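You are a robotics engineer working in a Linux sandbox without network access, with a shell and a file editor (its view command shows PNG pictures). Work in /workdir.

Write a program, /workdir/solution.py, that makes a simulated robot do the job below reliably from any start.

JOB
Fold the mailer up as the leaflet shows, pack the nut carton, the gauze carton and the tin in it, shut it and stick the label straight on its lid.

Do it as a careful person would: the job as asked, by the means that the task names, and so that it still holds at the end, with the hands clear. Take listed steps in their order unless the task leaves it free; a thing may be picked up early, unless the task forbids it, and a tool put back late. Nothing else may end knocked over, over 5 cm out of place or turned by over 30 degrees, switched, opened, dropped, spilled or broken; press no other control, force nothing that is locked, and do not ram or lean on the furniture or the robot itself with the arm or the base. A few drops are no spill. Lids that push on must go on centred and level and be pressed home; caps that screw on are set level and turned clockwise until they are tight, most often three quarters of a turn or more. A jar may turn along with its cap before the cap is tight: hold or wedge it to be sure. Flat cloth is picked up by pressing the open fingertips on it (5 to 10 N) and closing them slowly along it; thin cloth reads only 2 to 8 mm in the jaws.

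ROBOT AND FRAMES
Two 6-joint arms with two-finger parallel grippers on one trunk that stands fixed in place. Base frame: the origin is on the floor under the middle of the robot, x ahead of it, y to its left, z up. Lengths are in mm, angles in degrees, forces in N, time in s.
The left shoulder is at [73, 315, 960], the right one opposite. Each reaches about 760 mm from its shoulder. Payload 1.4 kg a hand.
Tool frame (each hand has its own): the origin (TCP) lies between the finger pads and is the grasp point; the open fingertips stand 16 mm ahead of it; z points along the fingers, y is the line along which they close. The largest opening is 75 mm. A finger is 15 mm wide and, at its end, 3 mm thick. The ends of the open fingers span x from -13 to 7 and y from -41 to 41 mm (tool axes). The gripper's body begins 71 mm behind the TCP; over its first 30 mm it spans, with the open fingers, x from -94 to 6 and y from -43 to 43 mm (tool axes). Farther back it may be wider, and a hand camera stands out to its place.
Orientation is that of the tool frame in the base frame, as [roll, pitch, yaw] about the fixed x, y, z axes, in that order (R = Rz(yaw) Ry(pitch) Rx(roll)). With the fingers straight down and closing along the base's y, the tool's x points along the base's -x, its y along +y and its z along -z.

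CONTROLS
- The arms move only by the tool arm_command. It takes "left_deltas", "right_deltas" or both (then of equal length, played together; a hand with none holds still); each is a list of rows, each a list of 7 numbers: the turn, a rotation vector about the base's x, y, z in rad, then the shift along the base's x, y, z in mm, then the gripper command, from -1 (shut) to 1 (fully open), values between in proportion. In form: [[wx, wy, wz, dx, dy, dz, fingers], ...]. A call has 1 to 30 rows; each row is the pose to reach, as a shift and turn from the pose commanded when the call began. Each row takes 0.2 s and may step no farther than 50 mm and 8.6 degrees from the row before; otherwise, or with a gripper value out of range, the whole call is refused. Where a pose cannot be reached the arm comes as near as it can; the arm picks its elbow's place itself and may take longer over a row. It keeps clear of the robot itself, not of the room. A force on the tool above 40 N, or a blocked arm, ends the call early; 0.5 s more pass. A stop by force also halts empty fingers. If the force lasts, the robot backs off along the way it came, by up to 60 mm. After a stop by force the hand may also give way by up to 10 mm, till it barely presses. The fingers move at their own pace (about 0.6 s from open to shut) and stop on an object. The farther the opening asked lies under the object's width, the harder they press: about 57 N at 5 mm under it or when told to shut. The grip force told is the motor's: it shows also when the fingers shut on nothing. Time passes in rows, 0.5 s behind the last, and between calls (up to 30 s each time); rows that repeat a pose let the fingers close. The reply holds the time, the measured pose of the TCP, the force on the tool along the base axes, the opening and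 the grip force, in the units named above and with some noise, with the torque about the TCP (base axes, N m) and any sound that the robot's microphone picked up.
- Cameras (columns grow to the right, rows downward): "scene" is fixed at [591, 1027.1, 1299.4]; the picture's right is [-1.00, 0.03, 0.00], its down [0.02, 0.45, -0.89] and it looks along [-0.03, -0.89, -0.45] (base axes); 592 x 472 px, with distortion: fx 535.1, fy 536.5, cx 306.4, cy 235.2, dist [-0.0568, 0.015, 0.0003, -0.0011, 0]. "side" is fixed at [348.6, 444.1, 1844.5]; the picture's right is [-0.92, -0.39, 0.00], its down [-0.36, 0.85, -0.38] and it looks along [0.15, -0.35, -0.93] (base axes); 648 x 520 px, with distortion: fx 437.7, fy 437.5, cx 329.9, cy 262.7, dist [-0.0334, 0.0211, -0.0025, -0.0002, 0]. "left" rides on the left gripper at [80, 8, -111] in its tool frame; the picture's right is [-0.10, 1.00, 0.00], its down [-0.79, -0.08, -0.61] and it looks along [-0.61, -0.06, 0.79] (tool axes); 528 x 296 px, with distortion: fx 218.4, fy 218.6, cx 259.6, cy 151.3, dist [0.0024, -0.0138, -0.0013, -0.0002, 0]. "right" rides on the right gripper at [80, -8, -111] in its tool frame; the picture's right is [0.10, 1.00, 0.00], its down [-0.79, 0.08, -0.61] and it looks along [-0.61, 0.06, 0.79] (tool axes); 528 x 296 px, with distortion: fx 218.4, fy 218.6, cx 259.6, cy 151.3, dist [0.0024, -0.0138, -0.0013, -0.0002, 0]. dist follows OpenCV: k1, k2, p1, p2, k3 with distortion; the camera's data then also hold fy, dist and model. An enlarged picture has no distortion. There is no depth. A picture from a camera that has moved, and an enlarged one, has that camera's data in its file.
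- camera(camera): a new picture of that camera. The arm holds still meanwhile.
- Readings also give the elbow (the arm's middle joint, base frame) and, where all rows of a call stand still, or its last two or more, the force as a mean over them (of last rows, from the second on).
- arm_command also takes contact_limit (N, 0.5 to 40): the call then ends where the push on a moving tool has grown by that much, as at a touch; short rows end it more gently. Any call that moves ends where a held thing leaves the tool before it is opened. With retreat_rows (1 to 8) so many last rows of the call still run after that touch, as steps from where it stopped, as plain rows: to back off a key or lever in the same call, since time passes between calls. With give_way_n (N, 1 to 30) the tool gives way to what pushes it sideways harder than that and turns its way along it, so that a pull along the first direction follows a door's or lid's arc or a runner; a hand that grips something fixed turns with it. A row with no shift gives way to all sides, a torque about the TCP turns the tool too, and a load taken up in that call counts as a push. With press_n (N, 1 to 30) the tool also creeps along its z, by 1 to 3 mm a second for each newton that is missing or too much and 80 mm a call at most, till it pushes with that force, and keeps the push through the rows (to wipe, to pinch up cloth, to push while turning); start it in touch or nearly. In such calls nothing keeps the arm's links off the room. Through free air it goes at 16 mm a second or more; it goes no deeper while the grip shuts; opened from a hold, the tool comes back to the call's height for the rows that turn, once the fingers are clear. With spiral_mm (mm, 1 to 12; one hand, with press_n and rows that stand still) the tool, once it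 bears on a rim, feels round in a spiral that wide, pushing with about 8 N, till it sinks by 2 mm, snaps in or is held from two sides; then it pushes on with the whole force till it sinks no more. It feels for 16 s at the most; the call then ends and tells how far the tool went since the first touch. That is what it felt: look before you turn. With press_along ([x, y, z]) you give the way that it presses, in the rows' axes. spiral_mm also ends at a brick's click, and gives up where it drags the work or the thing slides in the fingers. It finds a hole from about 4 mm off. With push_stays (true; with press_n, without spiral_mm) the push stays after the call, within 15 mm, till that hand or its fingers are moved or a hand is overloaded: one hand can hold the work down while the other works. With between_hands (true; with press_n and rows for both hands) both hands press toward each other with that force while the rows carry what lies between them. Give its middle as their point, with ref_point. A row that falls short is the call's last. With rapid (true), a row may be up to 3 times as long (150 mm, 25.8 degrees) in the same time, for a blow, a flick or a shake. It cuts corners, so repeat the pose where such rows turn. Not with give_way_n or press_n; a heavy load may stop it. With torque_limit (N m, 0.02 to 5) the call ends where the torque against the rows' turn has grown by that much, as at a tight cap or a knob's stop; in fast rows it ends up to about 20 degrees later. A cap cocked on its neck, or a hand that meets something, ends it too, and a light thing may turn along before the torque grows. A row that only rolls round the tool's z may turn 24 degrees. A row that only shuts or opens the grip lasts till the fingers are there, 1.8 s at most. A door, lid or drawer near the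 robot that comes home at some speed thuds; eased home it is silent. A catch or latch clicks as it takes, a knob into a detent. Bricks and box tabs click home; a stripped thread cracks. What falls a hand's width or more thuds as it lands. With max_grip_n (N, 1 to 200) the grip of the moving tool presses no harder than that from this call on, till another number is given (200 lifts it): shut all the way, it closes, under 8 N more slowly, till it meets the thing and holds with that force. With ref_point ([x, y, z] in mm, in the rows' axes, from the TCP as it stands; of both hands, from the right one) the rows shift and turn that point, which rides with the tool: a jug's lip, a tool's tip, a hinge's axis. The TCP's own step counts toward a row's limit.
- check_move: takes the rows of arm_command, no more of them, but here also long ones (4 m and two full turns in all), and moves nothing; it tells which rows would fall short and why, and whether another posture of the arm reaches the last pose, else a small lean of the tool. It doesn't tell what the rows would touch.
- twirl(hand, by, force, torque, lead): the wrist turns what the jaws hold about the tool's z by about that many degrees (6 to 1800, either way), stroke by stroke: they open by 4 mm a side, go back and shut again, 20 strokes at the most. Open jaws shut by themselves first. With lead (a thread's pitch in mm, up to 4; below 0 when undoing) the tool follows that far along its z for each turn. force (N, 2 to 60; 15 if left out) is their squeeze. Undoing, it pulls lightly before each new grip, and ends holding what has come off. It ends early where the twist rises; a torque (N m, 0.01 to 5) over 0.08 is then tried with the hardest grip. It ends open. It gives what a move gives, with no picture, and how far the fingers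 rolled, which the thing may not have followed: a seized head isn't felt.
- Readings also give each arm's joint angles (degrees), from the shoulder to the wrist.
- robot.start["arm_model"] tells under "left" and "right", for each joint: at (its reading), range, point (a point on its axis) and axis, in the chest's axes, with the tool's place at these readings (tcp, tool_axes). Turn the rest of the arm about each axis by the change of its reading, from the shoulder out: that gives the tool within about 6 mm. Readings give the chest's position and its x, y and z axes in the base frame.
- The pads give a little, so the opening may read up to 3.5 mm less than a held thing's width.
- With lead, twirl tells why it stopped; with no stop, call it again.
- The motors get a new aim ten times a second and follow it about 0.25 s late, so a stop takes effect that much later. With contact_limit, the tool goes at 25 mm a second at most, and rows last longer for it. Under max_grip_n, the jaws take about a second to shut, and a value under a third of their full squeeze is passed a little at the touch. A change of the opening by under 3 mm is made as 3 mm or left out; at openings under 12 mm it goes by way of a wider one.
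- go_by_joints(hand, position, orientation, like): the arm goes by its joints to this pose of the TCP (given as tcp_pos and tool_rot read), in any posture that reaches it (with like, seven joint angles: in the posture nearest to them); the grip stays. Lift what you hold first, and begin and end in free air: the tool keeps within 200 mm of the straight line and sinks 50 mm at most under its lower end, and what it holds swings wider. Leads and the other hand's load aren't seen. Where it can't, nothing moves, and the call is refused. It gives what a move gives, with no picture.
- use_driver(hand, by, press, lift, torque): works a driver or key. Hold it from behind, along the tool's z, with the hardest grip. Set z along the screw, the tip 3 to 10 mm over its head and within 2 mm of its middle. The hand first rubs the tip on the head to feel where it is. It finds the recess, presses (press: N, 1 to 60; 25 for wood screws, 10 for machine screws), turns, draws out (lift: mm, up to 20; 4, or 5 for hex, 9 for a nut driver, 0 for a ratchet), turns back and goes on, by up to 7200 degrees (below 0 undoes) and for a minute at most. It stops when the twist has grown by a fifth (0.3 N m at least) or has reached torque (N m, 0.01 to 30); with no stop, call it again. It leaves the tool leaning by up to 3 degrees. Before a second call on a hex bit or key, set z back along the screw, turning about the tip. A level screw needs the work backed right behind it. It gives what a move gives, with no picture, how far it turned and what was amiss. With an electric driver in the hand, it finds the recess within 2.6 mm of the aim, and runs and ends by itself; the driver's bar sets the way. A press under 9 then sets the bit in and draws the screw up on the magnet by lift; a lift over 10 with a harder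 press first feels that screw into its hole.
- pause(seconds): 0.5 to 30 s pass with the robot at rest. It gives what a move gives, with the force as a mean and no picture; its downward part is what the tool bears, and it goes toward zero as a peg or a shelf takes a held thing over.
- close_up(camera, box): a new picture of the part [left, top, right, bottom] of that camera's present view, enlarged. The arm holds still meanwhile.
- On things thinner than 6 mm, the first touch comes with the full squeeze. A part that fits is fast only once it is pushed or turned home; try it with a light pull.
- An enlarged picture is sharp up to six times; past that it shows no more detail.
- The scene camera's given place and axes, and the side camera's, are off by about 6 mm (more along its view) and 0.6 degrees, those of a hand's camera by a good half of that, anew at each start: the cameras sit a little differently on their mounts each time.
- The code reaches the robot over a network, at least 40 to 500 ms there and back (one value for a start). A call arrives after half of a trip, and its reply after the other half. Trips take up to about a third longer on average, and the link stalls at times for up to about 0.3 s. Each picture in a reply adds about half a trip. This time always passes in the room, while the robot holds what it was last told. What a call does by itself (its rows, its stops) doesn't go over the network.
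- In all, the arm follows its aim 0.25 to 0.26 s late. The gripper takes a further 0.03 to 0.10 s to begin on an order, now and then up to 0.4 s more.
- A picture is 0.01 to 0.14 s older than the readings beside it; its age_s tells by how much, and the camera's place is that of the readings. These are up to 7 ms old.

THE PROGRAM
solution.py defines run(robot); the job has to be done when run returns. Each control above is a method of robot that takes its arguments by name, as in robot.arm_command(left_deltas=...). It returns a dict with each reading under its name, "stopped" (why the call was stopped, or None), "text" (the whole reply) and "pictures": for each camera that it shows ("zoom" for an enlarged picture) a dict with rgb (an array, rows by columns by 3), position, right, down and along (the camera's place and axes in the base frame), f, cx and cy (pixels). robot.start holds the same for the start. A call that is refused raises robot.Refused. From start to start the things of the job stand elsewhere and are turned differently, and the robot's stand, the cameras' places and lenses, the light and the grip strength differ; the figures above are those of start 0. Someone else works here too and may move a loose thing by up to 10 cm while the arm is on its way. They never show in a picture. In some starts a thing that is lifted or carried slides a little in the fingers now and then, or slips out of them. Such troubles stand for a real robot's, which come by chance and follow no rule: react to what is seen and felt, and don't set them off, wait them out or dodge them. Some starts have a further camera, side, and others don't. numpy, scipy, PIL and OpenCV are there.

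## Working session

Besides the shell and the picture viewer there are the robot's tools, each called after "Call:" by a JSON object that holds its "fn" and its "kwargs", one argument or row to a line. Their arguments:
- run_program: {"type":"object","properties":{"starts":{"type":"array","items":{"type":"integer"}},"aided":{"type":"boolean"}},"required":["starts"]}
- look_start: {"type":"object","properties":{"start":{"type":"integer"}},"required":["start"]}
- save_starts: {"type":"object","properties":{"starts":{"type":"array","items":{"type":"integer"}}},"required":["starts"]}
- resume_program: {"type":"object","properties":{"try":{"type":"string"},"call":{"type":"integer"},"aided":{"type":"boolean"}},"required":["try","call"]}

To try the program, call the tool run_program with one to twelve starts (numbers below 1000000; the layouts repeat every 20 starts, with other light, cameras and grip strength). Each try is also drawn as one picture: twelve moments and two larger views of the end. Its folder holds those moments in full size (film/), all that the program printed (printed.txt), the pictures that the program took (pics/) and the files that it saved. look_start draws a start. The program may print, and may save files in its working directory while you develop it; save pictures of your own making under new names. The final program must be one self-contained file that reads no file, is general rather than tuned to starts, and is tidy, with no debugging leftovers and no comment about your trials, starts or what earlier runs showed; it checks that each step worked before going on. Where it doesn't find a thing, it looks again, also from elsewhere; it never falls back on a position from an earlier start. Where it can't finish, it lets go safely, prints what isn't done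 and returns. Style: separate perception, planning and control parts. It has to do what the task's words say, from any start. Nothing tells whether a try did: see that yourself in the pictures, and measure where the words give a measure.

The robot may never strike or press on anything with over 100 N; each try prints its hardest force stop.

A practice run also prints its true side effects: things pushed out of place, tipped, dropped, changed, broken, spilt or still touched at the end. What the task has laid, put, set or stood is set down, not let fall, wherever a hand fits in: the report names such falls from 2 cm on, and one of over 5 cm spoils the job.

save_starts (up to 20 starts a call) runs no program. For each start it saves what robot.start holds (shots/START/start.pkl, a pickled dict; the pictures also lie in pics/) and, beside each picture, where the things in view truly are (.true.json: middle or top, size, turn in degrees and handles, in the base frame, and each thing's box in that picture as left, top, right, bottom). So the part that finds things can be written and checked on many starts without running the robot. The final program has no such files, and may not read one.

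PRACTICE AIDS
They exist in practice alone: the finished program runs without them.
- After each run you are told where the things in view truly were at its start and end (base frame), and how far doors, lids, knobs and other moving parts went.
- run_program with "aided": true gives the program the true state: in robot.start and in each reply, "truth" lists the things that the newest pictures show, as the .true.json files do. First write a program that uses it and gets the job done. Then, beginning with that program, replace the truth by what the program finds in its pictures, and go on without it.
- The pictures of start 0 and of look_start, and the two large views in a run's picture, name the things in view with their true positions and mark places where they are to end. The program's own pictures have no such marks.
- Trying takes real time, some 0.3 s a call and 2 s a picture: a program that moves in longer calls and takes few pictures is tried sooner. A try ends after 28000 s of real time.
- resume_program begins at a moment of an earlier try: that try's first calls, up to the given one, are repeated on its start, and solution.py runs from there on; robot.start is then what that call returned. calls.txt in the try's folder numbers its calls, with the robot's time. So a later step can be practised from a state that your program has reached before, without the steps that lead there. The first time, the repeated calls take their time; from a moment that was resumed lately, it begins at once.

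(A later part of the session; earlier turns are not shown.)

```bash
cd /workdir && grep -n "def ground" -A6 src/world.py; grep -n "def panels" -A22 src/world.py; grep -n "EDGE_POINT" src/*.py | cut -c1-170; cat tools/st.py; cat src/dev.py | cut -c1-220
```

```text
146:    def ground(self):
147-        """The mailer's frame, laid flat on the table."""
148-        return flat_frame(self.x[0], self.x[1], self.x[5])
149-
150-    @property
151-    def folds(self):
152-        return {name: self.x[index] for name, index in ANGLES.items()}
154:    def panels(self, **folds):
155-        return panel_frames(self.base, {**self.folds, **folds})
156-
157-    def tool(self, posture):
158-        return posture.true_frames(self.x[self.at[posture.hand]])[-1]
159-
160-    def _forget(self, index, value, spread):
161-        self.cov[index, :] = self.cov[:, index] = 0
162-        self.cov[index, index] = spread ** 2
163-        if value is not None:
164-            self.x[index] = value
165-
166-    def expect(self, crease, angle=None, spread=10.0):
167-        self._forget(ANGLES[crease], angle, spread)
168-
169-    def lock(self, crease, angle, spread):
170-        """From now on a crease cannot leave this angle."""
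171-        self.locked[crease] = angle, spread
172-        self.expect(crease, angle, spread)
173-
174-    def doubt(self, crease):
175-        i = ANGLES[crease]
176-        return np.sqrt(self.cov[i, i])
src/plan.py:74:        flat = np.vstack([grid[off_outline(name, grid) < 0], EDGE_POINT[EDGE_PANEL == index]])
src/plan.py:139:        for u, v in thinned(EDGE_POINT, 9):
src/see.py:116:    points = np.vstack([apply(frames[name], np.insert(EDGE_POINT - 4 * EDGE_NORMAL, 2, 1.5, 1)[EDGE_PANEL == i][::3])
src/world.py:91:EDGE_PANEL, EDGE_MATE, EDGE_POINT, EDGE_NORMAL = _edge_samples()
src/world.py:232:        points = np.einsum('nij,nj->ni', F[:, :3, :2], EDGE_POINT[which]) + F[:, :3, 3]
from lib import *
import glob
def state(run,tag,ck):
    """world after the look `tag`, planner, postures"""
    R=load(f'runs/{run}/views.pkl');d=[d for d in R if d['tag']==tag][0]
    c=pickle.load(open(glob.glob(f'runs/{run}/ck_{ck}_*')[0],'rb'))
    w,vs=reload(d);w.locked=c['world']['locked'];track_mailer(w,vs,d['former'])
    p=Planner(w,set())
    for n,v in c['extra']['solids'].items(): p.avoid(n,v)
    return w,p,vs,d
def parked(p,h): return p.arm_cloud(h,link_frames(h,PARKED)[6],0)


# ---- development helpers (not in the final program)
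import pickle, base64, zlib, time
np.set_printoptions(suppress=True, precision=1, linewidth=200)
SHORT={'front wall':'front','back wall':'back','lid':'lid','tuck flap':'tuck'}
for _s,_t in (('left','L'),('right','R')):
    for _a,_b in (('front ear','front_ear'),('back ear','back_ear'),('outer wall','outer'),('wall top','top'),('inner wall','inner'),('lid wing','wing')): SHORT[_s+' '+_a]=_b+_t
def abbr(n): return n.replace('front_ear','fe').replace('back_ear','be').replace('outer','o').replace('inner','i').replace('wing','w').replace('top','t').replace('front','F').replace('back','B')
class DevRig(Rig):
    told={};known={};shots=[];truth={};fresh={};log=[];ncall=0
    def after_call(s):
        Rig.after_call(s)
        for l in s.reply['text'].split('\n'):
            if l and not l.startswith(('left_','right_','time','chest')) and 'allow a turn' not in l and 'so far' not in l: print('   !',l.replace('approached as far as the arm can','').replace('; the commanded pose is n
        s.note(s.reply)
        if 0: pickle.dump({h:(s.joints(h),joints_for(h,s.aimed[h]),s.heading[h],s.force(h),s.reply[h+'_torque'],s.push[h]) for h in HANDS if h not in s.adrift},f)
    def picture(s,camera,around=None):
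        R=s.robot
        class Spy:
            def __getattr__(_,n):
                def f(**k): o=getattr(R,n)(**k);s.note(o,True);return o
                return f
        s.robot=Spy()
        try: return Rig.picture(s,camera,around)
        finally: s.robot=R
    def note(s,r,more=False):
        if not more: DevRig.fresh={};DevRig.named=set()
        for t in r.get('truth',[]):
            o=s.truth.get(t['name']);s.named.add(t['name'])
            if o and not t['name'].startswith('mailer ') and o['centre'][2]==t['centre'][2] and np.linalg.norm(np.subtract(o['centre'],t['centre']))>(25 if t['name']=='mailer' else 4): print('   moved',t['name'],o['centr
            s.truth[t['name']]=t
            if 'now' in t: DevRig.fresh[SHORT[t['name'][7:]]]=DevRig.known[SHORT[t['name'][7:]]]=t['now']
    def say(s,tag,hands=HANDS):
        Mi=inverse(s.world.ground);t=f"{tag:8s}"
        for h in hands:
            part=foremost(s.goal[h][:3,:3],-UP,s.gap[h]);p=apply(Mi@s.tool(h),part);c=apply(Mi@s.goal[h],part)
            t+=f" {h[0]}{p} e{c-p} F{(Mi[:3,:3]@s.force(h)).round()}"
        m=s.truth.get('mailer')
        if m: t+=f" M{apply(Mi,m['centre']).round()} {wrap(m['yaw']-s.world.x[5]):.0f} {m['tilt']} "+' '.join(f'{abbr(n)}={a:.0f}' for n,a in s.fresh.items() if abs(a-s.told.get(n,0))>1.5);s.told.update({n:a for n,a in s
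        print(' '.join(t.split()).replace('[ ','['))
    def keep(s,v,overlay=False,tag=''):
        im=v.rgb.copy()
        if overlay:
            _,px,_,_,seen=s.world.edges_in(v,s.world.panels())
            for p in px[seen]: cv2.circle(im,(int(round(p[0])),int(round(p[1]))),1,(255,0,0),-1)
        k=min(400/im.shape[1],300/im.shape[0]);im=cv2.resize(im,None,fx=k,fy=k,interpolation=cv2.INTER_AREA)
        o=np.zeros((300,400,3),np.uint8);o[:im.shape[0],:im.shape[1]]=im[:300,:400];cv2.putText(o,f'{len(s.shots)} {tag}',(3,14),0,.5,(255,255,0));s.shots.append(o)
        ims=s.shots[(len(s.shots)-1)//16*16:];ims=ims+[o*0]*(-len(ims)%4)
        cv2.imwrite(f'mont{(len(s.shots)-1)//16}.jpg',np.vstack([np.hstack(ims[i:i+4]) for i in range(0,len(ims),4)])[...,::-1])
    def snap(s,cam='scene',at=(0,0,60),w=200,tag=''):
        if cam in HANDS: v=s.picture(cam)
        else:
            c=apply(s.world.ground,at);R=s.cameras[cam].pose[:3,:3]
            v=s.picture(cam,[c+w*(R[:,0]+.75*R[:,1])*k for k in (-1,1)])
        s.keep(v,tag=tag);s.record([v],tag);return v
    def record(s,views,tag,**k):
        d=dict(k,tag=tag,pal=s.world.palettes,truth=dict(s.truth),x=s.world.x.copy(),cov=s.world.cov.astype(float),fresh=dict(s.fresh),mailer=s.truth.get('mailer'),mounts=MOUNTS,
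          views=[dict(camera=v.camera,post={h:(p.q,p.heading,p.gap) for h,p in v.postures.items()},pic=dict(rgb=cv2.imencode('.png',v.rgb)[1],right=v.given[:3,0],down=v.given[:3,1],along=v.given[:3,2],position=v.given[:3
        with open('views.pkl','ab') as f: pickle.dump(d,f)
    def checkpoint(s,name,extra=None):
        s.reply=s.robot.pause(seconds=0.5);s.note(s.reply)
        d={k:getattr(s,k) for k in [*s.__dict__,'truth','told'] if k not in ('robot','world','reply','cameras','wait')}
        cams={n:dict(rgb=v.rgb.shape,right=v.given[:3,0],down=v.given[:3,1],along=v.given[:3,2],position=v.given[:3,3],f=v.f[0],fy=v.f[1],cx=v.centre[0],cy=v.centre[1],dist=v.dist) for n,v in s.cameras.items()}
        pickle.dump(dict(rig=d,world=s.world.__dict__,cams=cams,mounts=MOUNTS,extra=extra),open(f'ck_{name}_{s.reply["time_s"]}.pkl','wb'))
def restore(robot,blob):
    d=pickle.loads(zlib.decompress(base64.b64decode(blob)))
    w=World();w.__dict__.update(d['world']);MOUNTS.update(d['mounts'])
    r=DevRig.__new__(DevRig);r.__dict__.update(d['rig']);r.robot=robot;r.world=w;r.reply=robot.start if 'left_tcp_pos' in robot.start else robot.pause(seconds=0.5);r.note(r.reply)
    r.cameras={n:View(dict(c,rgb=np.zeros(c['rgb'],np.uint8)),n,r.postures()) for n,c in d['cams'].items()}
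    r.extra=d['extra'];r.__dict__.setdefault('laden',set())
    return w,r
def at(w,p,R,tip=TIP): return w.ground@frame(R,np.asarray(p,float)-R@tip)
class DevJob(Job):
    off=vec(0,0);dyaw=0;aided=True;nlook=0;merit=0;last=''
    def trace(s,tag,hand):
        if tag.split()[0] in('near','seen','shows','label','FAILED'): print('  ',tag,*[s.merit]*(tag[0] in 'sl'))
        else: s.rig.say(tag,[hand])
    def survey(s):
        views,tips=Job.survey(s);s.rig.record(views+tips,'survey');w=s.world;m=s.rig.truth.get('mailer')
        if m: s.off=w.x[:2]-m['centre'][:2];s.dyaw=wrap(w.x[5]-m['yaw'])
        print('off',s.off,round(s.dyaw,1),'sd',np.sqrt(np.diag(w.cov))[[0,1,5]],'edge',s.table_edge,'leaflet',s.planner.solids.get('leaflet',np.zeros((1,1)))[:,0].min().round())
    def true_pose(s,n):
        t=s.rig.truth[n];return flat_frame(*(t['centre'][:2]+s.off),t['yaw']+90*(n=='nut carton'),LABEL_LEVEL if n=='label' else TABLE+BOARD)
    def see(s,views):
        r,w=s.rig,s.world;m=r.truth.get('mailer');s.nlook+=1;t=time.process_time();e=w.folds
        r.record(views,f'look{s.nlook}',former=s.former);fit=Job.see(s,views);f=w.folds
        print(f'look{s.nlook} fit {fit:.2f} {time.process_time()-t:.0f}s',w.x[[0,1,5]].round(),*[f'{abbr(k)}={a:.0f}' for k,a in f.items() if abs(a-s.former[k])>3 or abs(a-e[k])>8],'|',
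          *([np.round(apply(w.panels()['base'],(0,0,1.5))[:2]-s.off-m['centre'][:2]),round(wrap(w.x[5]-m['yaw']-s.dyaw))] if 'mailer' in r.named else []),*[f'ERR {abbr(k)}={f[k]:.0f}/{a:.0f}' for k,a in r.fresh.items() i
        r.keep(views[0],True,str(s.nlook));return fit
    def peer(s,*a):
        v=Job.peer(s,*a);s.rig.record([v],'peer');s.rig.keep(v,False,'peer');return v
    def locate(s,h,n):
        P=Job.locate(s,h,n)
        if n in s.rig.truth: D=inverse(s.true_pose(n))@P;print('   located',n,D[:3,3],round(wrap(yaw_of(D),180)))
        return P
    def items(s):
        if 'tin' not in s.rig.truth: return
        w,r=s.world,s.rig
        print('   things',[(n[:3],apply(inverse(w.ground),r.truth[n]['centre']+vec(*s.off,0)).round().tolist(),round(wrap(r.truth[n]['yaw']-w.x[5],180))) for n in (*ITEMS,'label') if n in r.truth])
    def go(s,first='survey',last=None):
        names=[f.__name__ for f in Job.STEPS]
        for n in names[names.index(first):]:
            if n!=first: s.ck(n)
            print('==',n,f'{time.time()-T0:.0f}s cpu {time.process_time():.0f}s');getattr(s,n)()
            if n in('pack_items','stick_label'): s.items()
            if n==last: break
    def ck(s,n): s.rig.checkpoint(n,dict(job={k:v for k,v in s.__dict__.items() if k not in('rig','world','planner')},solids=s.planner.solids,laden=s.planner.laden))
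def resumed(robot):
    if 'CKS' in globals():
        t=robot.start.get('time_s') or robot.pause(seconds=0.5)['time_s'];globals()['CK']=CKS[min(CKS,key=lambda k:abs(k-t))]
    w,r=restore(robot,CK);j=DevJob(r);j.__dict__.update(r.extra['job']);0
    if type(j.holding)==set: j.holding=dict.fromkeys(j.holding,'back')
    for n,v in r.extra['solids'].items(): j.planner.avoid(n,v)
    return j
def fresh(robot):
    r=DevRig(robot,World());r.note(robot.start);return DevJob(r)
T0=time.time();_print=print;TAIL=[]
def print(*a,**k):
    with open('log.txt','a') as f: _print(*a,**k,file=f)
    if LOUD: _print(*a,**k)
LOUD=__name__=='lib'
_choose=Planner.choose
def _why(s,hand,options,path,arms=np.zeros((0,3)),**k):
    try: return _choose(s,hand,options,path,arms,**k)
    except Failed as e:
        if isinstance(path,list):
            print('  ',e,len(path));k=int(str(e).split()[-4])
            for st in path[max(0,k-1):k+1]:
                A=inverse(s.world.ground)@_why(s,hand,options,st,arms)[1][0].pose;print('   alone z',A[:3,2],'x',A[:3,0],apply(A,TIP))
            raise
        rows=[];E=np.zeros((0,3));rooms={}
        for o in [options[i] for i in s.random.permutation(len(options))[:400]]:
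            row=[]
            for g in path(*o[1:]):
                q=joints_for(hand,g.pose);key=str((g.folds,g.touch))
                if key not in rooms: rooms[key]=s.room(g.folds,g.touch)
                row.append([-99,0,0,0] if q is None else [s.joint_room(hand,q,g.push),s.clearance(hand,q,g.gap,E,E),s.clearance(hand,q,g.gap,rooms[key],E),s.clearance(hand,q,g.gap,E,arms)])
            if not row: continue
            row=np.array(row);rows.append((np.minimum(row.min(0),0)[[0,2,3]].sum(),row,path(*o[1:])))
        for sc,row,gs in sorted(rows,key=lambda r:-r[0])[:2]:
            g=gs[row[:,0].argmin()];A=inverse(s.world.ground)@g.pose
            print('  why',hand,'z',A[:3,2],'x',A[:3,0],'[joint,self,room,arms]',row.min(0).round(),'at',row.argmin(0),'of',len(row),'q',joints_for(hand,g.pose))
            g=gs[row[:,2].argmin()];d={n:hand_shape(hand,round(g.gap)).distances(g.pose,s.mailer_cloud(g.folds,[n]))-HAND_MARGINS for n in PANELS if n not in g.touch}
            print('     gap',round(g.gap),{n:(int(v.argmin()),round(v.min())) for n,v in d.items() if v.min()<2})
        raise
Planner.choose=_why

_match=match_thing
def match_thing(*a):
    o=_match(*a);DevJob.merit=round(float(o[0]),2);return o
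def guarded(f):
    def g(robot):
        import traceback
        try: f(robot)
        except Exception as e:
            for p in {print,_print}: p('EXC',repr(e),*[f'{t.name}:{t.lineno}' for t in traceback.extract_tb(e.__traceback__)][3:])
    return g
def load(f):
    o=[];f=open(f,'rb')
    while 1:
        try:o.append(pickle.load(f))
        except EOFError: return o
def reload(d):
    MOUNTS.update(d['mounts']);w=World();w.x,w.cov=d['x'].copy(),d['cov'].copy()
    vs=[View(dict(v['pic'],rgb=cv2.imdecode(v['pic']['rgb'],1)),v['camera'],{h:Posture(h,*p) for h,p in v['post'].items()}) for v in d['views']]
    w.palettes=dict(d.get('pal',{}))
    for v in vs: w.adopt(v)
    return w,vs
def sheet(ims,name='/tmp/m.jpg',cols=3,size=(528,296)):
    ims=[cv2.resize(i,size,interpolation=cv2.INTER_AREA) for i in ims];ims+=[ims[0]*0]*(-len(ims)%cols)
    cv2.imwrite(name,np.vstack([np.hstack(ims[i:i+cols]) for i in range(0,len(ims),cols)])[...,::-1])
```

```bash
cd /workdir && grep -n "def panel_frames" -A28 src/world.py; tail -22 runs/088_start46/log.txt | cut -c1-200; ls runs/088_start46
```

```text
look24 fit 0.56 1s [378. -79. -90.] | [0. 0.] 0
  why right z [-0.9 -0.1 -0.4] x [ 0.4 -0.2 -0.9] [joint,self,room,arms] [ 1. 21. 21. 21.] at [0 0 0 0] of 3 q [ -0.7  48.9  63.5  84.4  23.3 -92.8]
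     gap 36 {}
  why right z [-0.9 -0.1 -0.4] x [-0.4  0.2  0.9] [joint,self,room,arms] [ 4. 21.  3. 21.] at [0 0 0 0] of 3 q [-7.1 55.1 72.8 81.8 25.8 73. ]
     gap 36 {}
   FAILED no clear pose for the right hand
look25 fit 0.56 1s [378. -79. -90.] | [0. 0.] 0
  why right z [-0.7 -0.2 -0.7] x [-0.7  0.2  0.7] [joint,self,room,arms] [ 1. 21. 21. 21.] at [0 0 0 0] of 3 q [-2.6 49.2 64.1 84.1 43.8 85.7]
     gap 36 {}
  why right z [-0.9 -0.1 -0.5] x [ 0.5 -0.2 -0.9] [joint,self,room,arms] [ 1. 21. 21. 21.] at [0 0 0 0] of 3 q [  0.9  48.3  60.5  84.6  27.9 -89. ]
     gap 36 {}
   FAILED no clear pose for the right hand
look26 fit 0.56 1s [378. -79. -90.] | [0. 1.] 0
  why right z [-0.9 -0.1 -0.4] x [ 0.4 -0.2 -0.9] [joint,self,room,arms] [ 1. 21. 21. 21.] at [0 0 0 0] of 3 q [ -0.7  48.9  63.5  84.4  23.3 -92.8]
     gap 36 {}
  why right z [-0.9 -0.1 -0.4] x [-0.4  0.2  0.9] [joint,self,room,arms] [ 7. 21. 17. 21.] at [0 0 0 0] of 3 q [-5.5 53.8 74.9 78.1 25.1 76.3]
     gap 36 {}
   FAILED no clear pose for the right hand
look27 fit 0.56 1s [378. -79. -90.] | [0. 1.] 0
   FAILED the back wall is not gripped (no clear pose for the right hand)
look28 fit 0.56 1s [378. -79. -90.] | [0. 1.] 0
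EXC Failed('the side wall does not click home (the back wall is not gripped (no clear pose for the right hand))') build_left_side:2560 build_side:2556 until:2372
calls.txt
ck_build_left_side_485.7.pkl
ck_centre_blank_108.6.pkl
ck_raise_long_walls_164.9.pkl
film
film.png
log.txt
mont0.jpg
mont1.jpg
pics
printed.txt
solution.py
views.pkl
```

```bash
cd /workdir && grep -n "def panel_frames" -A24 src/model.py; python3 - <<'E'
exec(open('/tmp/sub.py').read())
put('plan','packing_place','''
    def cost_in(self, place, hand, stroke):
        """What a stroke would cost with the mailer in this place."""
        world, now = self.world, self.world.x.copy()
        world.x[[0, 1, 5]] = place
        try:
            return self.choose(hand, *stroke(world))[0]
        except Failed:
            return np.inf
        finally:
            world.x = now

    def gripping_place(self, hand, stroke, place):
        """A place near this one, but not the present one, that has room for the mailer and suits a stroke."""
        places = place + np.array([(x, 0, turn * SIDE[hand]) for x in (0, -10, 10) for turn in (0, 5, 10, 15, -6)])
        cramped = np.maximum(0, 3 - self.table_room(places)) / 2 + np.abs((places - place) / (20, 20, 10)).sum(1)
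        cramped += 9 * (np.abs(places - self.world.place) < (7, 30, 3.5)).all(1)
        costs = [max(self.cost_in(near + (0, 0, off), hand, stroke) for off in (-2.5, 2.5)) for near in places]
        return places[np.argmin(cramped + np.minimum(costs, 15))]

    def packing_place(self, hand, name, pose):
        """A place for the mailer in which this hand can pack the item; the present one, if that will do."""
        cost = partial(self.cost_in, hand=hand, stroke=partial(packing, name=name, pose=pose))
        now, rightmost = self.world.place, self.solids['feeder'][:, 1].max() + 150
        if cost(now) < 3.5 or within_walls(self.world, pose):
            return now
        places = [vec(x, max(y, rightmost), yaw) for y in (BOX_PLACE[1], -30, -70) for x, yaw in (BOX_PLACE[::2], (392, -88))]
        return min([now] + places, key=lambda place: max(cost(place), 2))
''')
sub('plan','def packing(world, name, pose, place=None):','def packing(world, name, pose):')
sub('plan','''    folds = {} if place is None else {'place': tuple(place)}
    floor = (flat_frame(*place) if folds else world.ground) @ frame(p=CARD * UP)
''','''    floor = world.ground @ frame(p=CARD * UP)
''')
sub('plan','return [Goal(frame(p=up * UP) @ P, gap, folds=folds, snug=6) for P, up, gap in goals]','return [Goal(frame(p=up * UP) @ P, gap, snug=6) for P, up, gap in goals]')
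sub('plan','''how far the flat blank stays from the other things."""''','''how far the mailer stays from the other things."""
        frames = self.world.panels()
        edges = [apply(frames[name], np.insert(EDGE_POINT[EDGE_PANEL == i], 2, 0, 1)) for i, name in enumerate(PANELS)]
        outline = apply(inverse(self.world.ground), np.vstack(edges))''')
sub('plan','for u, v in thinned(EDGE_POINT, 9):','for u, v in thinned(outline[outline[:, 2] < 90, :2], 9):')
sub('plan','now = self.world.x[[0, 1, 5]] - home','now = self.world.place - home')
sub('job','self.home = self.world.x[[0, 1, 5]]','self.home = self.world.place')
sub('world','''    def ground(self):
        """The mailer's frame, laid flat on the table."""
        return flat_frame(self.x[0], self.x[1], self.x[5])
''','''    def place(self):
        """The mailer's x, y and yaw."""
        return self.x[[0, 1, 5]]

    @property
    def ground(self):
        """The mailer's frame, laid flat on the table."""
        return flat_frame(*self.place)
''')
put('job','carry','''
    def carry(self, hand, place, *later):
        """Grip the front wall, so that the mailer can go through the later states, and carry it to a place, if one is given."""
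        upright = dict(tilt=0, front=88)
        there = upright if place is None else dict(upright, place=tuple(place))
        self.grasp(hand, 'front', [upright, there] + [{**there, **state} for state in later])
        if place is not None:
            self.shift(hand, flat_frame(*place))
''')
put('job','keep_wall','''
    def keep_wall(self, hand, wall, place, *later):
        """See to it that this hand grips a wall, with the mailer near this place."""
        def gripped():
            return self.holding.get(hand) == wall and self.rig.opening(hand) > 1

        def front(first):
            if not first:
                self.bring(place, 30, 10)
            self.carry(hand, None if self.near(place, 16, 7)() else place, *later)

        def back(first):
            upright = [dict(tilt=0, back=89)]
            if first:
                self.bring(place, 30, 18)
            else:
                self.bring(self.planner.gripping_place(hand, partial(grasping, hand=hand, wall=wall, states=upright), place), 9, 3)
            self.grasp(hand, wall, upright)
        self.until(gripped, f'the {wall} wall is not gripped', *(partial(front if wall == 'front' else back, not i) for i in range(4)),
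                   ready=self.free_hands)
''')
E
grep -n "def base" -B1 -A4 src/world.py; grep -n "place" src/model.py
```

```text
48:def panel_frames(base, folds):
49-    """For each panel, the frame that takes its points in the flat blank to where they are. Beside the creases'
50-    angles, folds may hold the tilt by which the whole mailer has rocked back on its back crease, its roll to one
51-    side (to the right if positive), and another place (x, y, yaw) for it."""
52-    if 'place' in folds:
53-        base = flat_frame(*folds['place'])
54-    roll = folds.get('roll', 0.0)
55-    if roll:
56-        base = base @ about(vec(np.sign(roll) * resting_edge(folds, 'LR'[int(roll > 0)]), 0, 0), (0, 1, 0), roll)
57-    frames = {'base': base @ about(vec(*PANELS['back'][1], CARD / 2), (-1, 0, 0), folds.get('tilt', 0.0))}
58-    for name in CREASES:
59-        parent, point, out = PANELS[name][:3]
60-        frames[name] = frames[parent] @ about(vec(*point, CARD / 2), (out[1], -out[0], 0), folds.get(name, 0.0))
61-    return frames
62-
63-
64-def crease_line(frames, crease):
65-    """A point on a crease, and the axis about which its panel folds up."""
66-    F, (_, point, out) = frames[crease], PANELS[crease][:3]
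67-    return apply(F, (*point, CARD / 2)), F[:3, :3] @ (out[1], -out[0], 0)
68-
69-
70-BOARD, ITEM_HEIGHT = 10.0, 17.0
71-LABEL_LEVEL = TABLE + 75
72-ITEMS = {'gauze carton': (52, 44), 'tin': (48, 48), 'nut carton': (42, 72)}
140-    @property
141:    def base(self):
142-        x, y, z, _, roll, yaw = self.x[:6]
143-        return flat_frame(x, y, yaw, TABLE + z) @ small_move([0, roll, 0, 0, 0, 0])
144-
145-    @property
51:    side (to the right if positive), and another place (x, y, yaw) for it."""
52:    if 'place' in folds:
53:        base = flat_frame(*folds['place'])
```

```bash
cd /workdir && python3 - <<'E'
exec(open('/tmp/sub.py').read())
sub('job','self.bring(place, 30, 18)','self.bring(place, 30, 10)')
put('job','roll','''
    def pinch(self, hand):
        """Close the fingers to a double wall's thickness; if they clamp it, anew."""
        rig = self.rig
        for gap in 9.2, 9.6, 10.0, 10.4:
            rig.grip(hand, 15)
            rig.grip(hand, gap)
            rig.wait(1.5)
            self.trace(f'pinch {rig.opening(hand)} {rig.squeeze(hand)}', hand)
            if rig.squeeze(hand) < 20:
                return

    def roll(self, hand, tag):
        """Roll a side wall, pinch it while rising, so that its tabs glide over the base, and press them home."""
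        rig, world, work = self.rig, self.world, self.plan(hand, rolling(self.world, tag))
        deep, seated = work[-3].pose, work[-2].pose
        self.travel(hand, work[0])
        rig.sounds.clear()
        rig.move({hand: work[1:-2]}, speed=5)
        self.trace('roll', hand)
        rig.move({hand: [Goal(deep, 28), Goal(frame(p=6 * UP) @ deep, 15, 3 * UP)]}, speed=1.3, dwell=2, max_grip_n=200)
        self.pinch(hand)
        for force in 8, 16, 22, 27, 31, 35, 39:
            rig.move({hand: [Goal(frame(p=-force / 2 * UP) @ seated, None, -force / 2 * UP)]}, speed=3, dwell=force // 2)
            self.trace(f'palm {len(rig.sounds)} {rig.opening(hand)} {rig.squeeze(hand)}', hand)
            if rig.sounds.count('click') > 1 or np.linalg.norm(rig.force(hand)) > 33:
                break
        for name, angle in SIDE_WALL.items():
            if rig.sounds.count('click') > 1:
                world.lock(name + tag, angle, 0.5)
            else:
                world.expect(name + tag, angle, 8)
        rig.move({hand: [seated]})
        self.release(hand, 100)
''')
sub('ctl','''    def _joints_to_read(''','''    def squeeze(self, hand):
        return self.reply[hand + '_finger_force']

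    def _joints_to_read(''')
put('job','stick_label','''
    def stick_label(self):
        def attempt():
            if not labelled():
                if 'right' not in self.rig.laden:
                    self.peel('right', self.locate('right', 'label'))
                self.lay('right')
                self.look()
            while spots:
                self.press('left', LABEL_SPOT + (0, spots[-1], -1), 36, 8)
                spots.pop()

        def labelled():
            return self.label_grip is not None and not self.rig.laden and self.shows('peeled label', LABEL_SPOT, 40)

        spots = [4, 32, -24]
        self.until(lambda: not spots and labelled(), 'the label is not on the lid', *[attempt] * 4)
''')
E
diff <(sed -n '/^def rolling/,/^def holding/p' tools/src_088/plan.py) <(sed -n '/^def rolling/,/^def holding/p' src/plan.py)
./mk.sh < /tmp/full.py; cat tools/st.py - > b.py <<'E'
import lib,time
lib.LOUD=False
w,p,vs,d=state('088_start46','look24','build_left_side')
print(w.place,{k:round(v) for k,v in w.folds.items()})
st=partial(grasping,hand='right',wall='back',states=[dict(tilt=0,back=89)])
Planner.choose=lib._choose
c=pickle.load(open(glob.glob('runs/088_start46/ck_build_left*')[0],'rb'));home=c['extra']['job']['home']
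lib._print(home,p.cost_in(w.place,'right',st))
for x in (0,-10,10):
  lib._print(x,[(round(p.cost_in(home+(x,0,-t),'right',st),1),p.table_room(home+(x,0,-t)).round()) for t in (-6,0,5,10,15)])
t=time.time();lib._print(p.gripping_place('right',st,home),time.time()-t)
E
python3 b.py
```

```text
23c23,24
<         pose = behind(F, inner, (k * 233, -10), inward, 25, R, -np.sign(across))
---
>         depth = np.interp(total, (135, 195), (36, 25))
>         pose = behind(F, inner, (k * 233, -10), inward, depth, R, -np.sign(across))
27c28
<         force = np.interp(total, (90, 120, 150), (1, 3.5, 2)) * (total > sum(begun))
---
>         force = np.interp(total, (90, 120, 150), (1, 4.5, 2)) * (total > sum(begun))
29c30
<         return [goal] if force else leaving(goal, F, inward, 25, 20)[::-1] + [goal]
---
>         return [goal] if force else leaving(goal, F, inward, depth, 20)[::-1] + [goal]
[385. -69. -89.] 1.506437033144155
0 [(inf, np.float32(13.0)), (np.float64(1.7), np.float32(28.0)), (np.float64(0.2), np.float32(47.0)), (np.float64(0.0), np.float32(67.0)), (np.float64(0.0), np.float32(85.0))]
-10 [(inf, np.float32(20.0)), (np.float64(1.3), np.float32(38.0)), (np.float64(0.1), np.float32(57.0)), (np.float64(0.0), np.float32(76.0)), (np.float64(0.0), np.float32(90.0))]
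10 [(inf, np.float32(4.0)), (np.float64(4.6), np.float32(19.0)), (np.float64(0.4), np.float32(37.0)), (np.float64(0.0), np.float32(57.0)), (np.float64(0.0), np.float32(75.0))]
[385. -69. -99.] 0.8275482654571533
```

```bash
cd /workdir && python3 - <<'E'
exec(open('/tmp/sub.py').read())
put('job','stick_label','''
    def stick_label(self):
        def attempt():
            if not labelled():
                loose[:] = 4, 32, -24
                if 'right' not in self.rig.laden:
                    self.peel('right', self.locate('right', 'label'))
                self.lay('right')
                self.look()
            while loose:
                self.press('left', LABEL_SPOT + (0, loose[-1], -1), 36, 8)
                loose.pop()

        def labelled():
            return self.label_grip is not None and not self.rig.laden and self.shows('peeled label', LABEL_SPOT, 40)

        loose = []
        self.until(lambda: not loose and labelled(), 'the label is not on the lid', *[attempt] * 4)
''')
E
grep -n "finger_gap" fake.py fake_more.py | cut -c1-260; cat fk.sh
```

```text
fake.py:17:        for h in HANDS: r.update({h+'_tcp_pos':s.P[h][:3,3],h+'_tool_rot':Rotation.from_matrix(s.P[h][:3,:3]).as_euler('xyz',degrees=True),h+'_joint angles':np.insert(joints_for(h,s.P[h]),2,0),h+'_finger_gap':s.g[h],h+'_ft_force':[0,0,0],h+'_torque'
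#!/bin/bash
cd /workdir; OMP_NUM_THREADS=1 python3 fake.py $1 2>&1 | grep -v '^ *[~^]' | awk '/^  File/{f=$0;getline;l=$0;next} {if(l!=""){print f;print l;l=""} print}'
```

```bash
cd /workdir && sed -i "s/h+'_finger_gap':s.g\[h\],/h+'_finger_gap':s.g[h],h+'_finger_force':0.,/" fake.py && ./mk.sh < /tmp/full.py && time ./fk.sh 21 | grep '==\|EXC\|FAIL\|Error' | cut -c1-200
```

```text
== survey 0s cpu 0s
== centre_blank 6s cpu 7s
== raise_long_walls 7s cpu 7s
== build_left_side 17s cpu 18s
== build_right_side 21s cpu 21s
== pack_items 24s cpu 25s
== fold_wings 27s cpu 27s
== shut_lid 28s cpu 28s
== stick_label 30s cpu 30s
real	0m31.539s
user	0m31.492s
sys	0m0.130s
```

Call:
{"fn": "run_program", "kwargs": {
  "starts": [60,62,64,66,67,69,70,72,73,74,75,79],
  "aided": true
}}

```text
start 60: the program ran to its end; ended at 2088 s after 814 calls; force stops 0; side effects: none; picture: runs/092_start60/film.png
truly, at the start (base frame, mm): mailer middle [549.0, 41.0, 741.0], turned 35.0 degrees; nut carton middle [437.0, 471.0, 758.0], turned -121.0 degrees; mailer inside top [546.0, 45.0, 743.0], turned 35.0 degrees; gauze carton middle [502.0, 432.0, 758.0], turned -121.0 degrees; tin middle [569.0, 392.0, 758.0], turned -121.0 degrees; label middle [517.0, -347.0, 815.0], turned -104.0 degrees; mailer left inner wall middle [384.0, -75.0, 741.0], turned to 0.0 degrees (shut 90.0, open 0.0); mailer left wall top middle [416.0, -53.0, 741.0], turned to 0.0 degrees (shut 90.0, open 0.0); mailer left back ear middle [409.0, 50.0, 741.0], turned to 0.0 degrees (shut 90.0, open 0.0); mailer left outer wall middle [447.0, -30.0, 741.0], turned to -0.0 degrees (shut 90.0, open 0.0); mailer left lid wing middle [362.0, 126.0, 741.0], turned to 0.0 degrees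 (shut 90.0, open 0.0); mailer left front ear middle [510.0, -94.0, 741.0], turned to -0.0 degrees (shut 90.0, open 0.0); mailer back wall middle [497.0, 114.0, 741.0], turned to -0.0 degrees (shut 90.0, open 0.0); mailer lid middle [446.0, 186.0, 741.0], turned to -0.0 degrees (shut 90.0, open 0.0); mailer front wall middle [600.0, -32.0, 741.0], turned to 0.0 degrees (shut 90.0, open 0.0); order parts board middle [502.0, 432.0, 745.0], turned -121.0 degrees
truly, at the end (base frame, mm): mailer middle [399.0, 6.0, 741.0], turned -79.0 degrees; nut carton middle [394.0, 37.0, 751.0], turned -169.0 degrees; mailer inside top [403.0, 7.0, 743.0], turned -79.0 degrees; gauze carton middle [434.0, -17.0, 751.0], turned -80.0 degrees; tin middle [388.0, -25.0, 751.0], turned -108.0 degrees; label middle [399.0, -11.0, 812.0], turned -78.0 degrees; mailer lid middle [399.0, 6.0, 810.0], turned to 91.5 degrees (shut 90.0, open 0.0); mailer left wall top middle [383.0, 90.0, 813.0], turned to 81.0 degrees (shut 90.0, open 0.0); mailer left lid wing middle [387.0, 82.0, 784.0], turned to 89.2 degrees (shut 90.0, open 0.0); mailer left inner wall middle [384.0, 86.0, 779.0], turned to 98.3 degrees (shut 90.0, open 0.0); mailer left outer wall middle [383.0, 93.0, 777.0], turned to 89.7 degrees (shut 90.0, open 0.0); mailer left front ear middle [354.0, 84.0, 776.0], turned to 89.5 degrees (shut 90.0, open 0.0); mailer left back ear middle [412.0, 95.0, 775.0], turned to 89.5 degrees (shut 90.0, open 0.0); mailer right wall top middle [415.0, -78.0, 813.0], turned to 86.1 degrees (shut 90.0, open 0.0); mailer back wall middle [452.0, 16.0, 777.0], turned to 91.0 degrees (shut 90.0, open 0.0); mailer tuck flap middle [349.0, -4.0, 776.0], turned to 88.2 degrees (shut 90.0, open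 0.0)
truly, parts that move: mailer left inner wall turns from 90 (shut) to 0 (open) degrees: 0 at the start, 0 to 106.7 on the way, 98.3 at the end; mailer left wall top turns from 90 (shut) to 0 (open) degrees: 0 at the start, 0 to 96 on the way, 81 at the end; mailer left back ear turns from 90 (shut) to 0 (open) degrees: 0 at the start, -1.3 to 160.1 on the way, 89.5 at the end; mailer left outer wall turns from 90 (shut) to 0 (open) degrees: -0 at the start, -0 to 90.4 on the way, 89.7 at the end; mailer left lid wing turns from 90 (shut) to 0 (open) degrees: 0 at the start, 0 to 149.4 on the way, 89.2 at the end; mailer left front ear turns from 90 (shut) to 0 (open) degrees: -0 at the start, -14.6 to 157.8 on the way, 89.5 at the end; mailer back wall turns from 90 (shut) to 0 (open) degrees: -0 at the start, -0 to 101.6 on the way, 91 at the end; mailer lid turns from 90 (shut) to 0 (open) degrees: -0 at the start, -3.2 to 91.5 on the way, 91.5 at the end

start 62: the program ran to its end; ended at 1941 s after 791 calls; force stops 0; side effects: none; picture: runs/092_start62/film.png
truly, at the start (base frame, mm): mailer middle [486.0, 130.0, 741.0], turned -148.0 degrees; nut carton middle [454.0, 446.0, 758.0], turned 98.0 degrees; mailer inside top [488.0, 127.0, 743.0], turned -148.0 degrees; gauze carton middle [380.0, 435.0, 758.0], turned 98.0 degrees; tin middle [303.0, 424.0, 758.0], turned 98.0 degrees; label middle [459.0, -263.0, 815.0], turned -83.0 degrees; mailer right inner wall middle [315.0, 24.0, 741.0], turned to 0.0 degrees (shut 90.0, open 0.0); mailer right wall top middle [347.0, 44.0, 741.0], turned to 0.0 degrees (shut 90.0, open 0.0); mailer right outer wall middle [381.0, 65.0, 741.0], turned to -0.0 degrees (shut 90.0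, open 0.0); mailer right back ear middle [440.0, -2.0, 741.0], turned to 0.0 degrees (shut 90.0, open 0.0); mailer right front ear middle [347.0, 148.0, 741.0], turned to -0.0 degrees (shut 90.0, open 0.0); order parts board middle [380.0, 435.0, 745.0], turned 98.0 degrees; mailer front wall middle [439.0, 206.0, 741.0], turned to 0.0 degrees (shut 90.0, open 0.0); mailer right lid wing middle [491.0, -75.0, 741.0], turned to 0.0 degrees (shut 90.0, open 0.0); mailer left front ear middle [532.0, 262.0, 741.0], turned to -0.0 degrees (shut 90.0, open 0.0); mailer back wall middle [533.0, 54.0, 741.0], turned to -0.0 degrees (shut 90.0, open 0.0)
truly, at the end (base frame, mm): mailer middle [404.0, 16.0, 741.0], turned -78.0 degrees; nut carton middle [397.0, 48.0, 751.0], turned 12.0 degrees; mailer inside top [408.0, 17.0, 743.0], turned -78.0 degrees; gauze carton middle [438.0, -7.0, 751.0], turned 101.0 degrees; tin middle [391.0, -14.0, 751.0], turned 64.0 degrees; label middle [411.0, -3.0, 813.0], turned -80.0 degrees; mailer lid middle [405.0, 16.0, 810.0], turned to 91.5 degrees (shut 90.0, open 0.0); mailer left wall top middle [387.0, 99.0, 813.0], turned to 80.4 degrees (shut 90.0, open 0.0); mailer left lid wing middle [391.0, 92.0, 784.0], turned to 89.2 degrees (shut 90.0, open 0.0); mailer left inner wall middle [388.0, 96.0, 779.0], turned to 98.9 degrees (shut 90.0, open 0.0); mailer left outer wall middle [387.0, 103.0, 777.0], turned to 89.7 degrees (shut 90.0, open 0.0); mailer right wall top middle [421.0, -67.0, 813.0], turned to 83.1 degrees (shut 90.0, open 0.0); mailer left front ear middle [358.0, 93.0, 776.0], turned to 89.5 degrees (shut 90.0, open 0.0); mailer left back ear middle [416.0, 105.0, 775.0], turned to 89.5 degrees (shut 90.0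, open 0.0); mailer back wall middle [457.0, 27.0, 777.0], turned to 91.1 degrees (shut 90.0, open 0.0); mailer tuck flap middle [354.0, 6.0, 776.0], turned to 88.2 degrees (shut 90.0, open 0.0)
truly, parts that move: mailer right inner wall turns from 90 (shut) to 0 (open) degrees: 0 at the start, -4.7 to 102.8 on the way, 96.3 at the end; mailer right wall top turns from 90 (shut) to 0 (open) degrees: 0 at the start, -3.3 to 99 on the way, 83.1 at the end; mailer right outer wall turns from 90 (shut) to 0 (open) degrees: -0 at the start, -0 to 90.3 on the way, 89.7 at the end; mailer right back ear turns from 90 (shut) to 0 (open) degrees: 0 at the start, -5.8 to 150.7 on the way, 89.5 at the end; mailer right front ear turns from 90 (shut) to 0 (open) degrees: -0 at the start, -24.4 to 155.8 on the way, 89.5 at the end; mailer front wall turns from 90 (shut) to 0 (open) degrees: 0 at the start, -0.1 to 145.4 on the way, 89.3 at the end; mailer right lid wing turns from 90 (shut) to 0 (open) degrees: 0 at the start, 0 to 145.5 on the way, 89.2 at the end; mailer left front ear turns from 90 (shut) to 0 (open) degrees: -0 at the start, -24.4 to 158.8 on the way, 89.5 at the end

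start 64: the program ran to its end; ended at 1731 s after 743 calls; force stops 0; side effects: none; picture: runs/092_start64/film.png
truly, at the start (base frame, mm): mailer middle [437.0, 9.0, 741.0], turned -127.0 degrees; nut carton middle [513.0, 345.0, 758.0], turned -118.0 degrees; mailer inside top [440.0, 6.0, 743.0], turned -127.0 degrees; gauze carton middle [579.0, 309.0, 758.0], turned -118.0 degrees; tin middle [648.0, 272.0, 758.0], turned -118.0 degrees; label middle [474.0, -348.0, 815.0], turned -73.0 degrees; mailer right outer wall middle [363.0, -91.0, 741.0], turned to -0.0 degrees (shut 90.0, open 0.0); mailer right wall top middle [340.0, -122.0, 741.0], turned to 0.0 degrees (shut 90.0, open 0.0); mailer right front ear middle [301.0, -26.0, 741.0], turned to -0.0 degrees (shut 90.0, open 0.0); mailer right inner wall middle [317.0, -153.0, 741.0], turned to 0.0 degrees (shut 90.0, open 0.0); mailer right back ear middle [443.0, -131.0, 741.0], turned to 0.0 degrees (shut 90.0, open 0.0); mailer front wall middle [366.0, 62.0, 741.0], turned to 0.0 degrees (shut 90.0, open 0.0); mailer back wall middle [509.0, -45.0, 741.0], turned to -0.0 degrees (shut 90.0, open 0.0); mailer right lid wing middle [518.0, -180.0, 741.0], turned to 0.0 degrees (shut 90.0, open 0.0); mailer left front ear middle [432.0, 149.0, 741.0], turned to -0.0 degrees (shut 90.0, open 0.0); mailer lid middle [580.0, -97.0, 741.0], turned to -0.0 degrees (shut 90.0, open 0.0)
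truly, at the end (base frame, mm): mailer middle [396.0, 11.0, 741.0], turned -78.0 degrees; nut carton middle [390.0, 43.0, 751.0], turned -168.0 degrees; mailer inside top [400.0, 12.0, 743.0], turned -78.0 degrees; gauze carton middle [430.0, -10.0, 751.0], turned -77.0 degrees; tin middle [384.0, -20.0, 751.0], turned -105.0 degrees; label middle [400.0, -3.0, 812.0], turned -78.0 degrees; mailer left wall top middle [379.0, 94.0, 813.0], turned to 81.0 degrees (shut 90.0, open 0.0); mailer lid middle [397.0, 11.0, 810.0], turned to 91.5 degrees (shut 90.0, open 0.0); mailer left lid wing middle [382.0, 87.0, 784.0], turned to 89.2 degrees (shut 90.0, open 0.0); mailer left inner wall middle [380.0, 91.0, 779.0], turned to 98.3 degrees (shut 90.0, open 0.0); mailer left outer wall middle [378.0, 97.0, 777.0], turned to 89.7 degrees (shut 90.0, open 0.0); mailer left back ear middle [408.0, 100.0, 775.0], turned to 89.5 degrees (shut 90.0, open 0.0); mailer left front ear middle [349.0, 88.0, 776.0], turned to 89.5 degrees (shut 90.0, open 0.0); mailer back wall middle [449.0, 22.0, 777.0], turned to 91.0 degrees (shut 90.0, open 0.0); mailer right wall top middle [414.0, -73.0, 813.0], turned to 89.6 degrees (shut 90.0, open 0.0); mailer tuck flap middle [346.0, 0.0, 776.0], turned to 88.1 degrees (shut 90.0, open 0.0)
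truly, parts that move: mailer right outer wall turns from 90 (shut) to 0 (open) degrees: -0 at the start, -0 to 90.4 on the way, 89.6 at the end; mailer right wall top turns from 90 (shut) to 0 (open) degrees: 0 at the start, -3.8 to 99.3 on the way, 89.6 at the end; mailer right front ear turns from 90 (shut) to 0 (open) degrees: -0 at the start, -23.1 to 151.9 on the way, 89.5 at the end; mailer right inner wall turns from 90 (shut) to 0 (open) degrees: 0 at the start, -5.3 to 99.2 on the way, 89.8 at the end; mailer right back ear turns from 90 (shut) to 0 (open) degrees: 0 at the start, -4.5 to 163.6 on the way, 89.5 at the end; mailer front wall turns from 90 (shut) to 0 (open) degrees: 0 at the start, -0.3 to 145 on the way, 89.3 at the end; mailer back wall turns from 90 (shut) to 0 (open) degrees: -0 at the start, -0 to 100.2 on the way, 91 at the end; mailer right lid wing turns from 90 (shut) to 0 (open) degrees: 0 at the start, 0 to 148.2 on the way, 89.2 at the end

start 66: the program ran to its end; ended at 1821 s after 767 calls; force stops 0; side effects: none; picture: runs/092_start66/film.png
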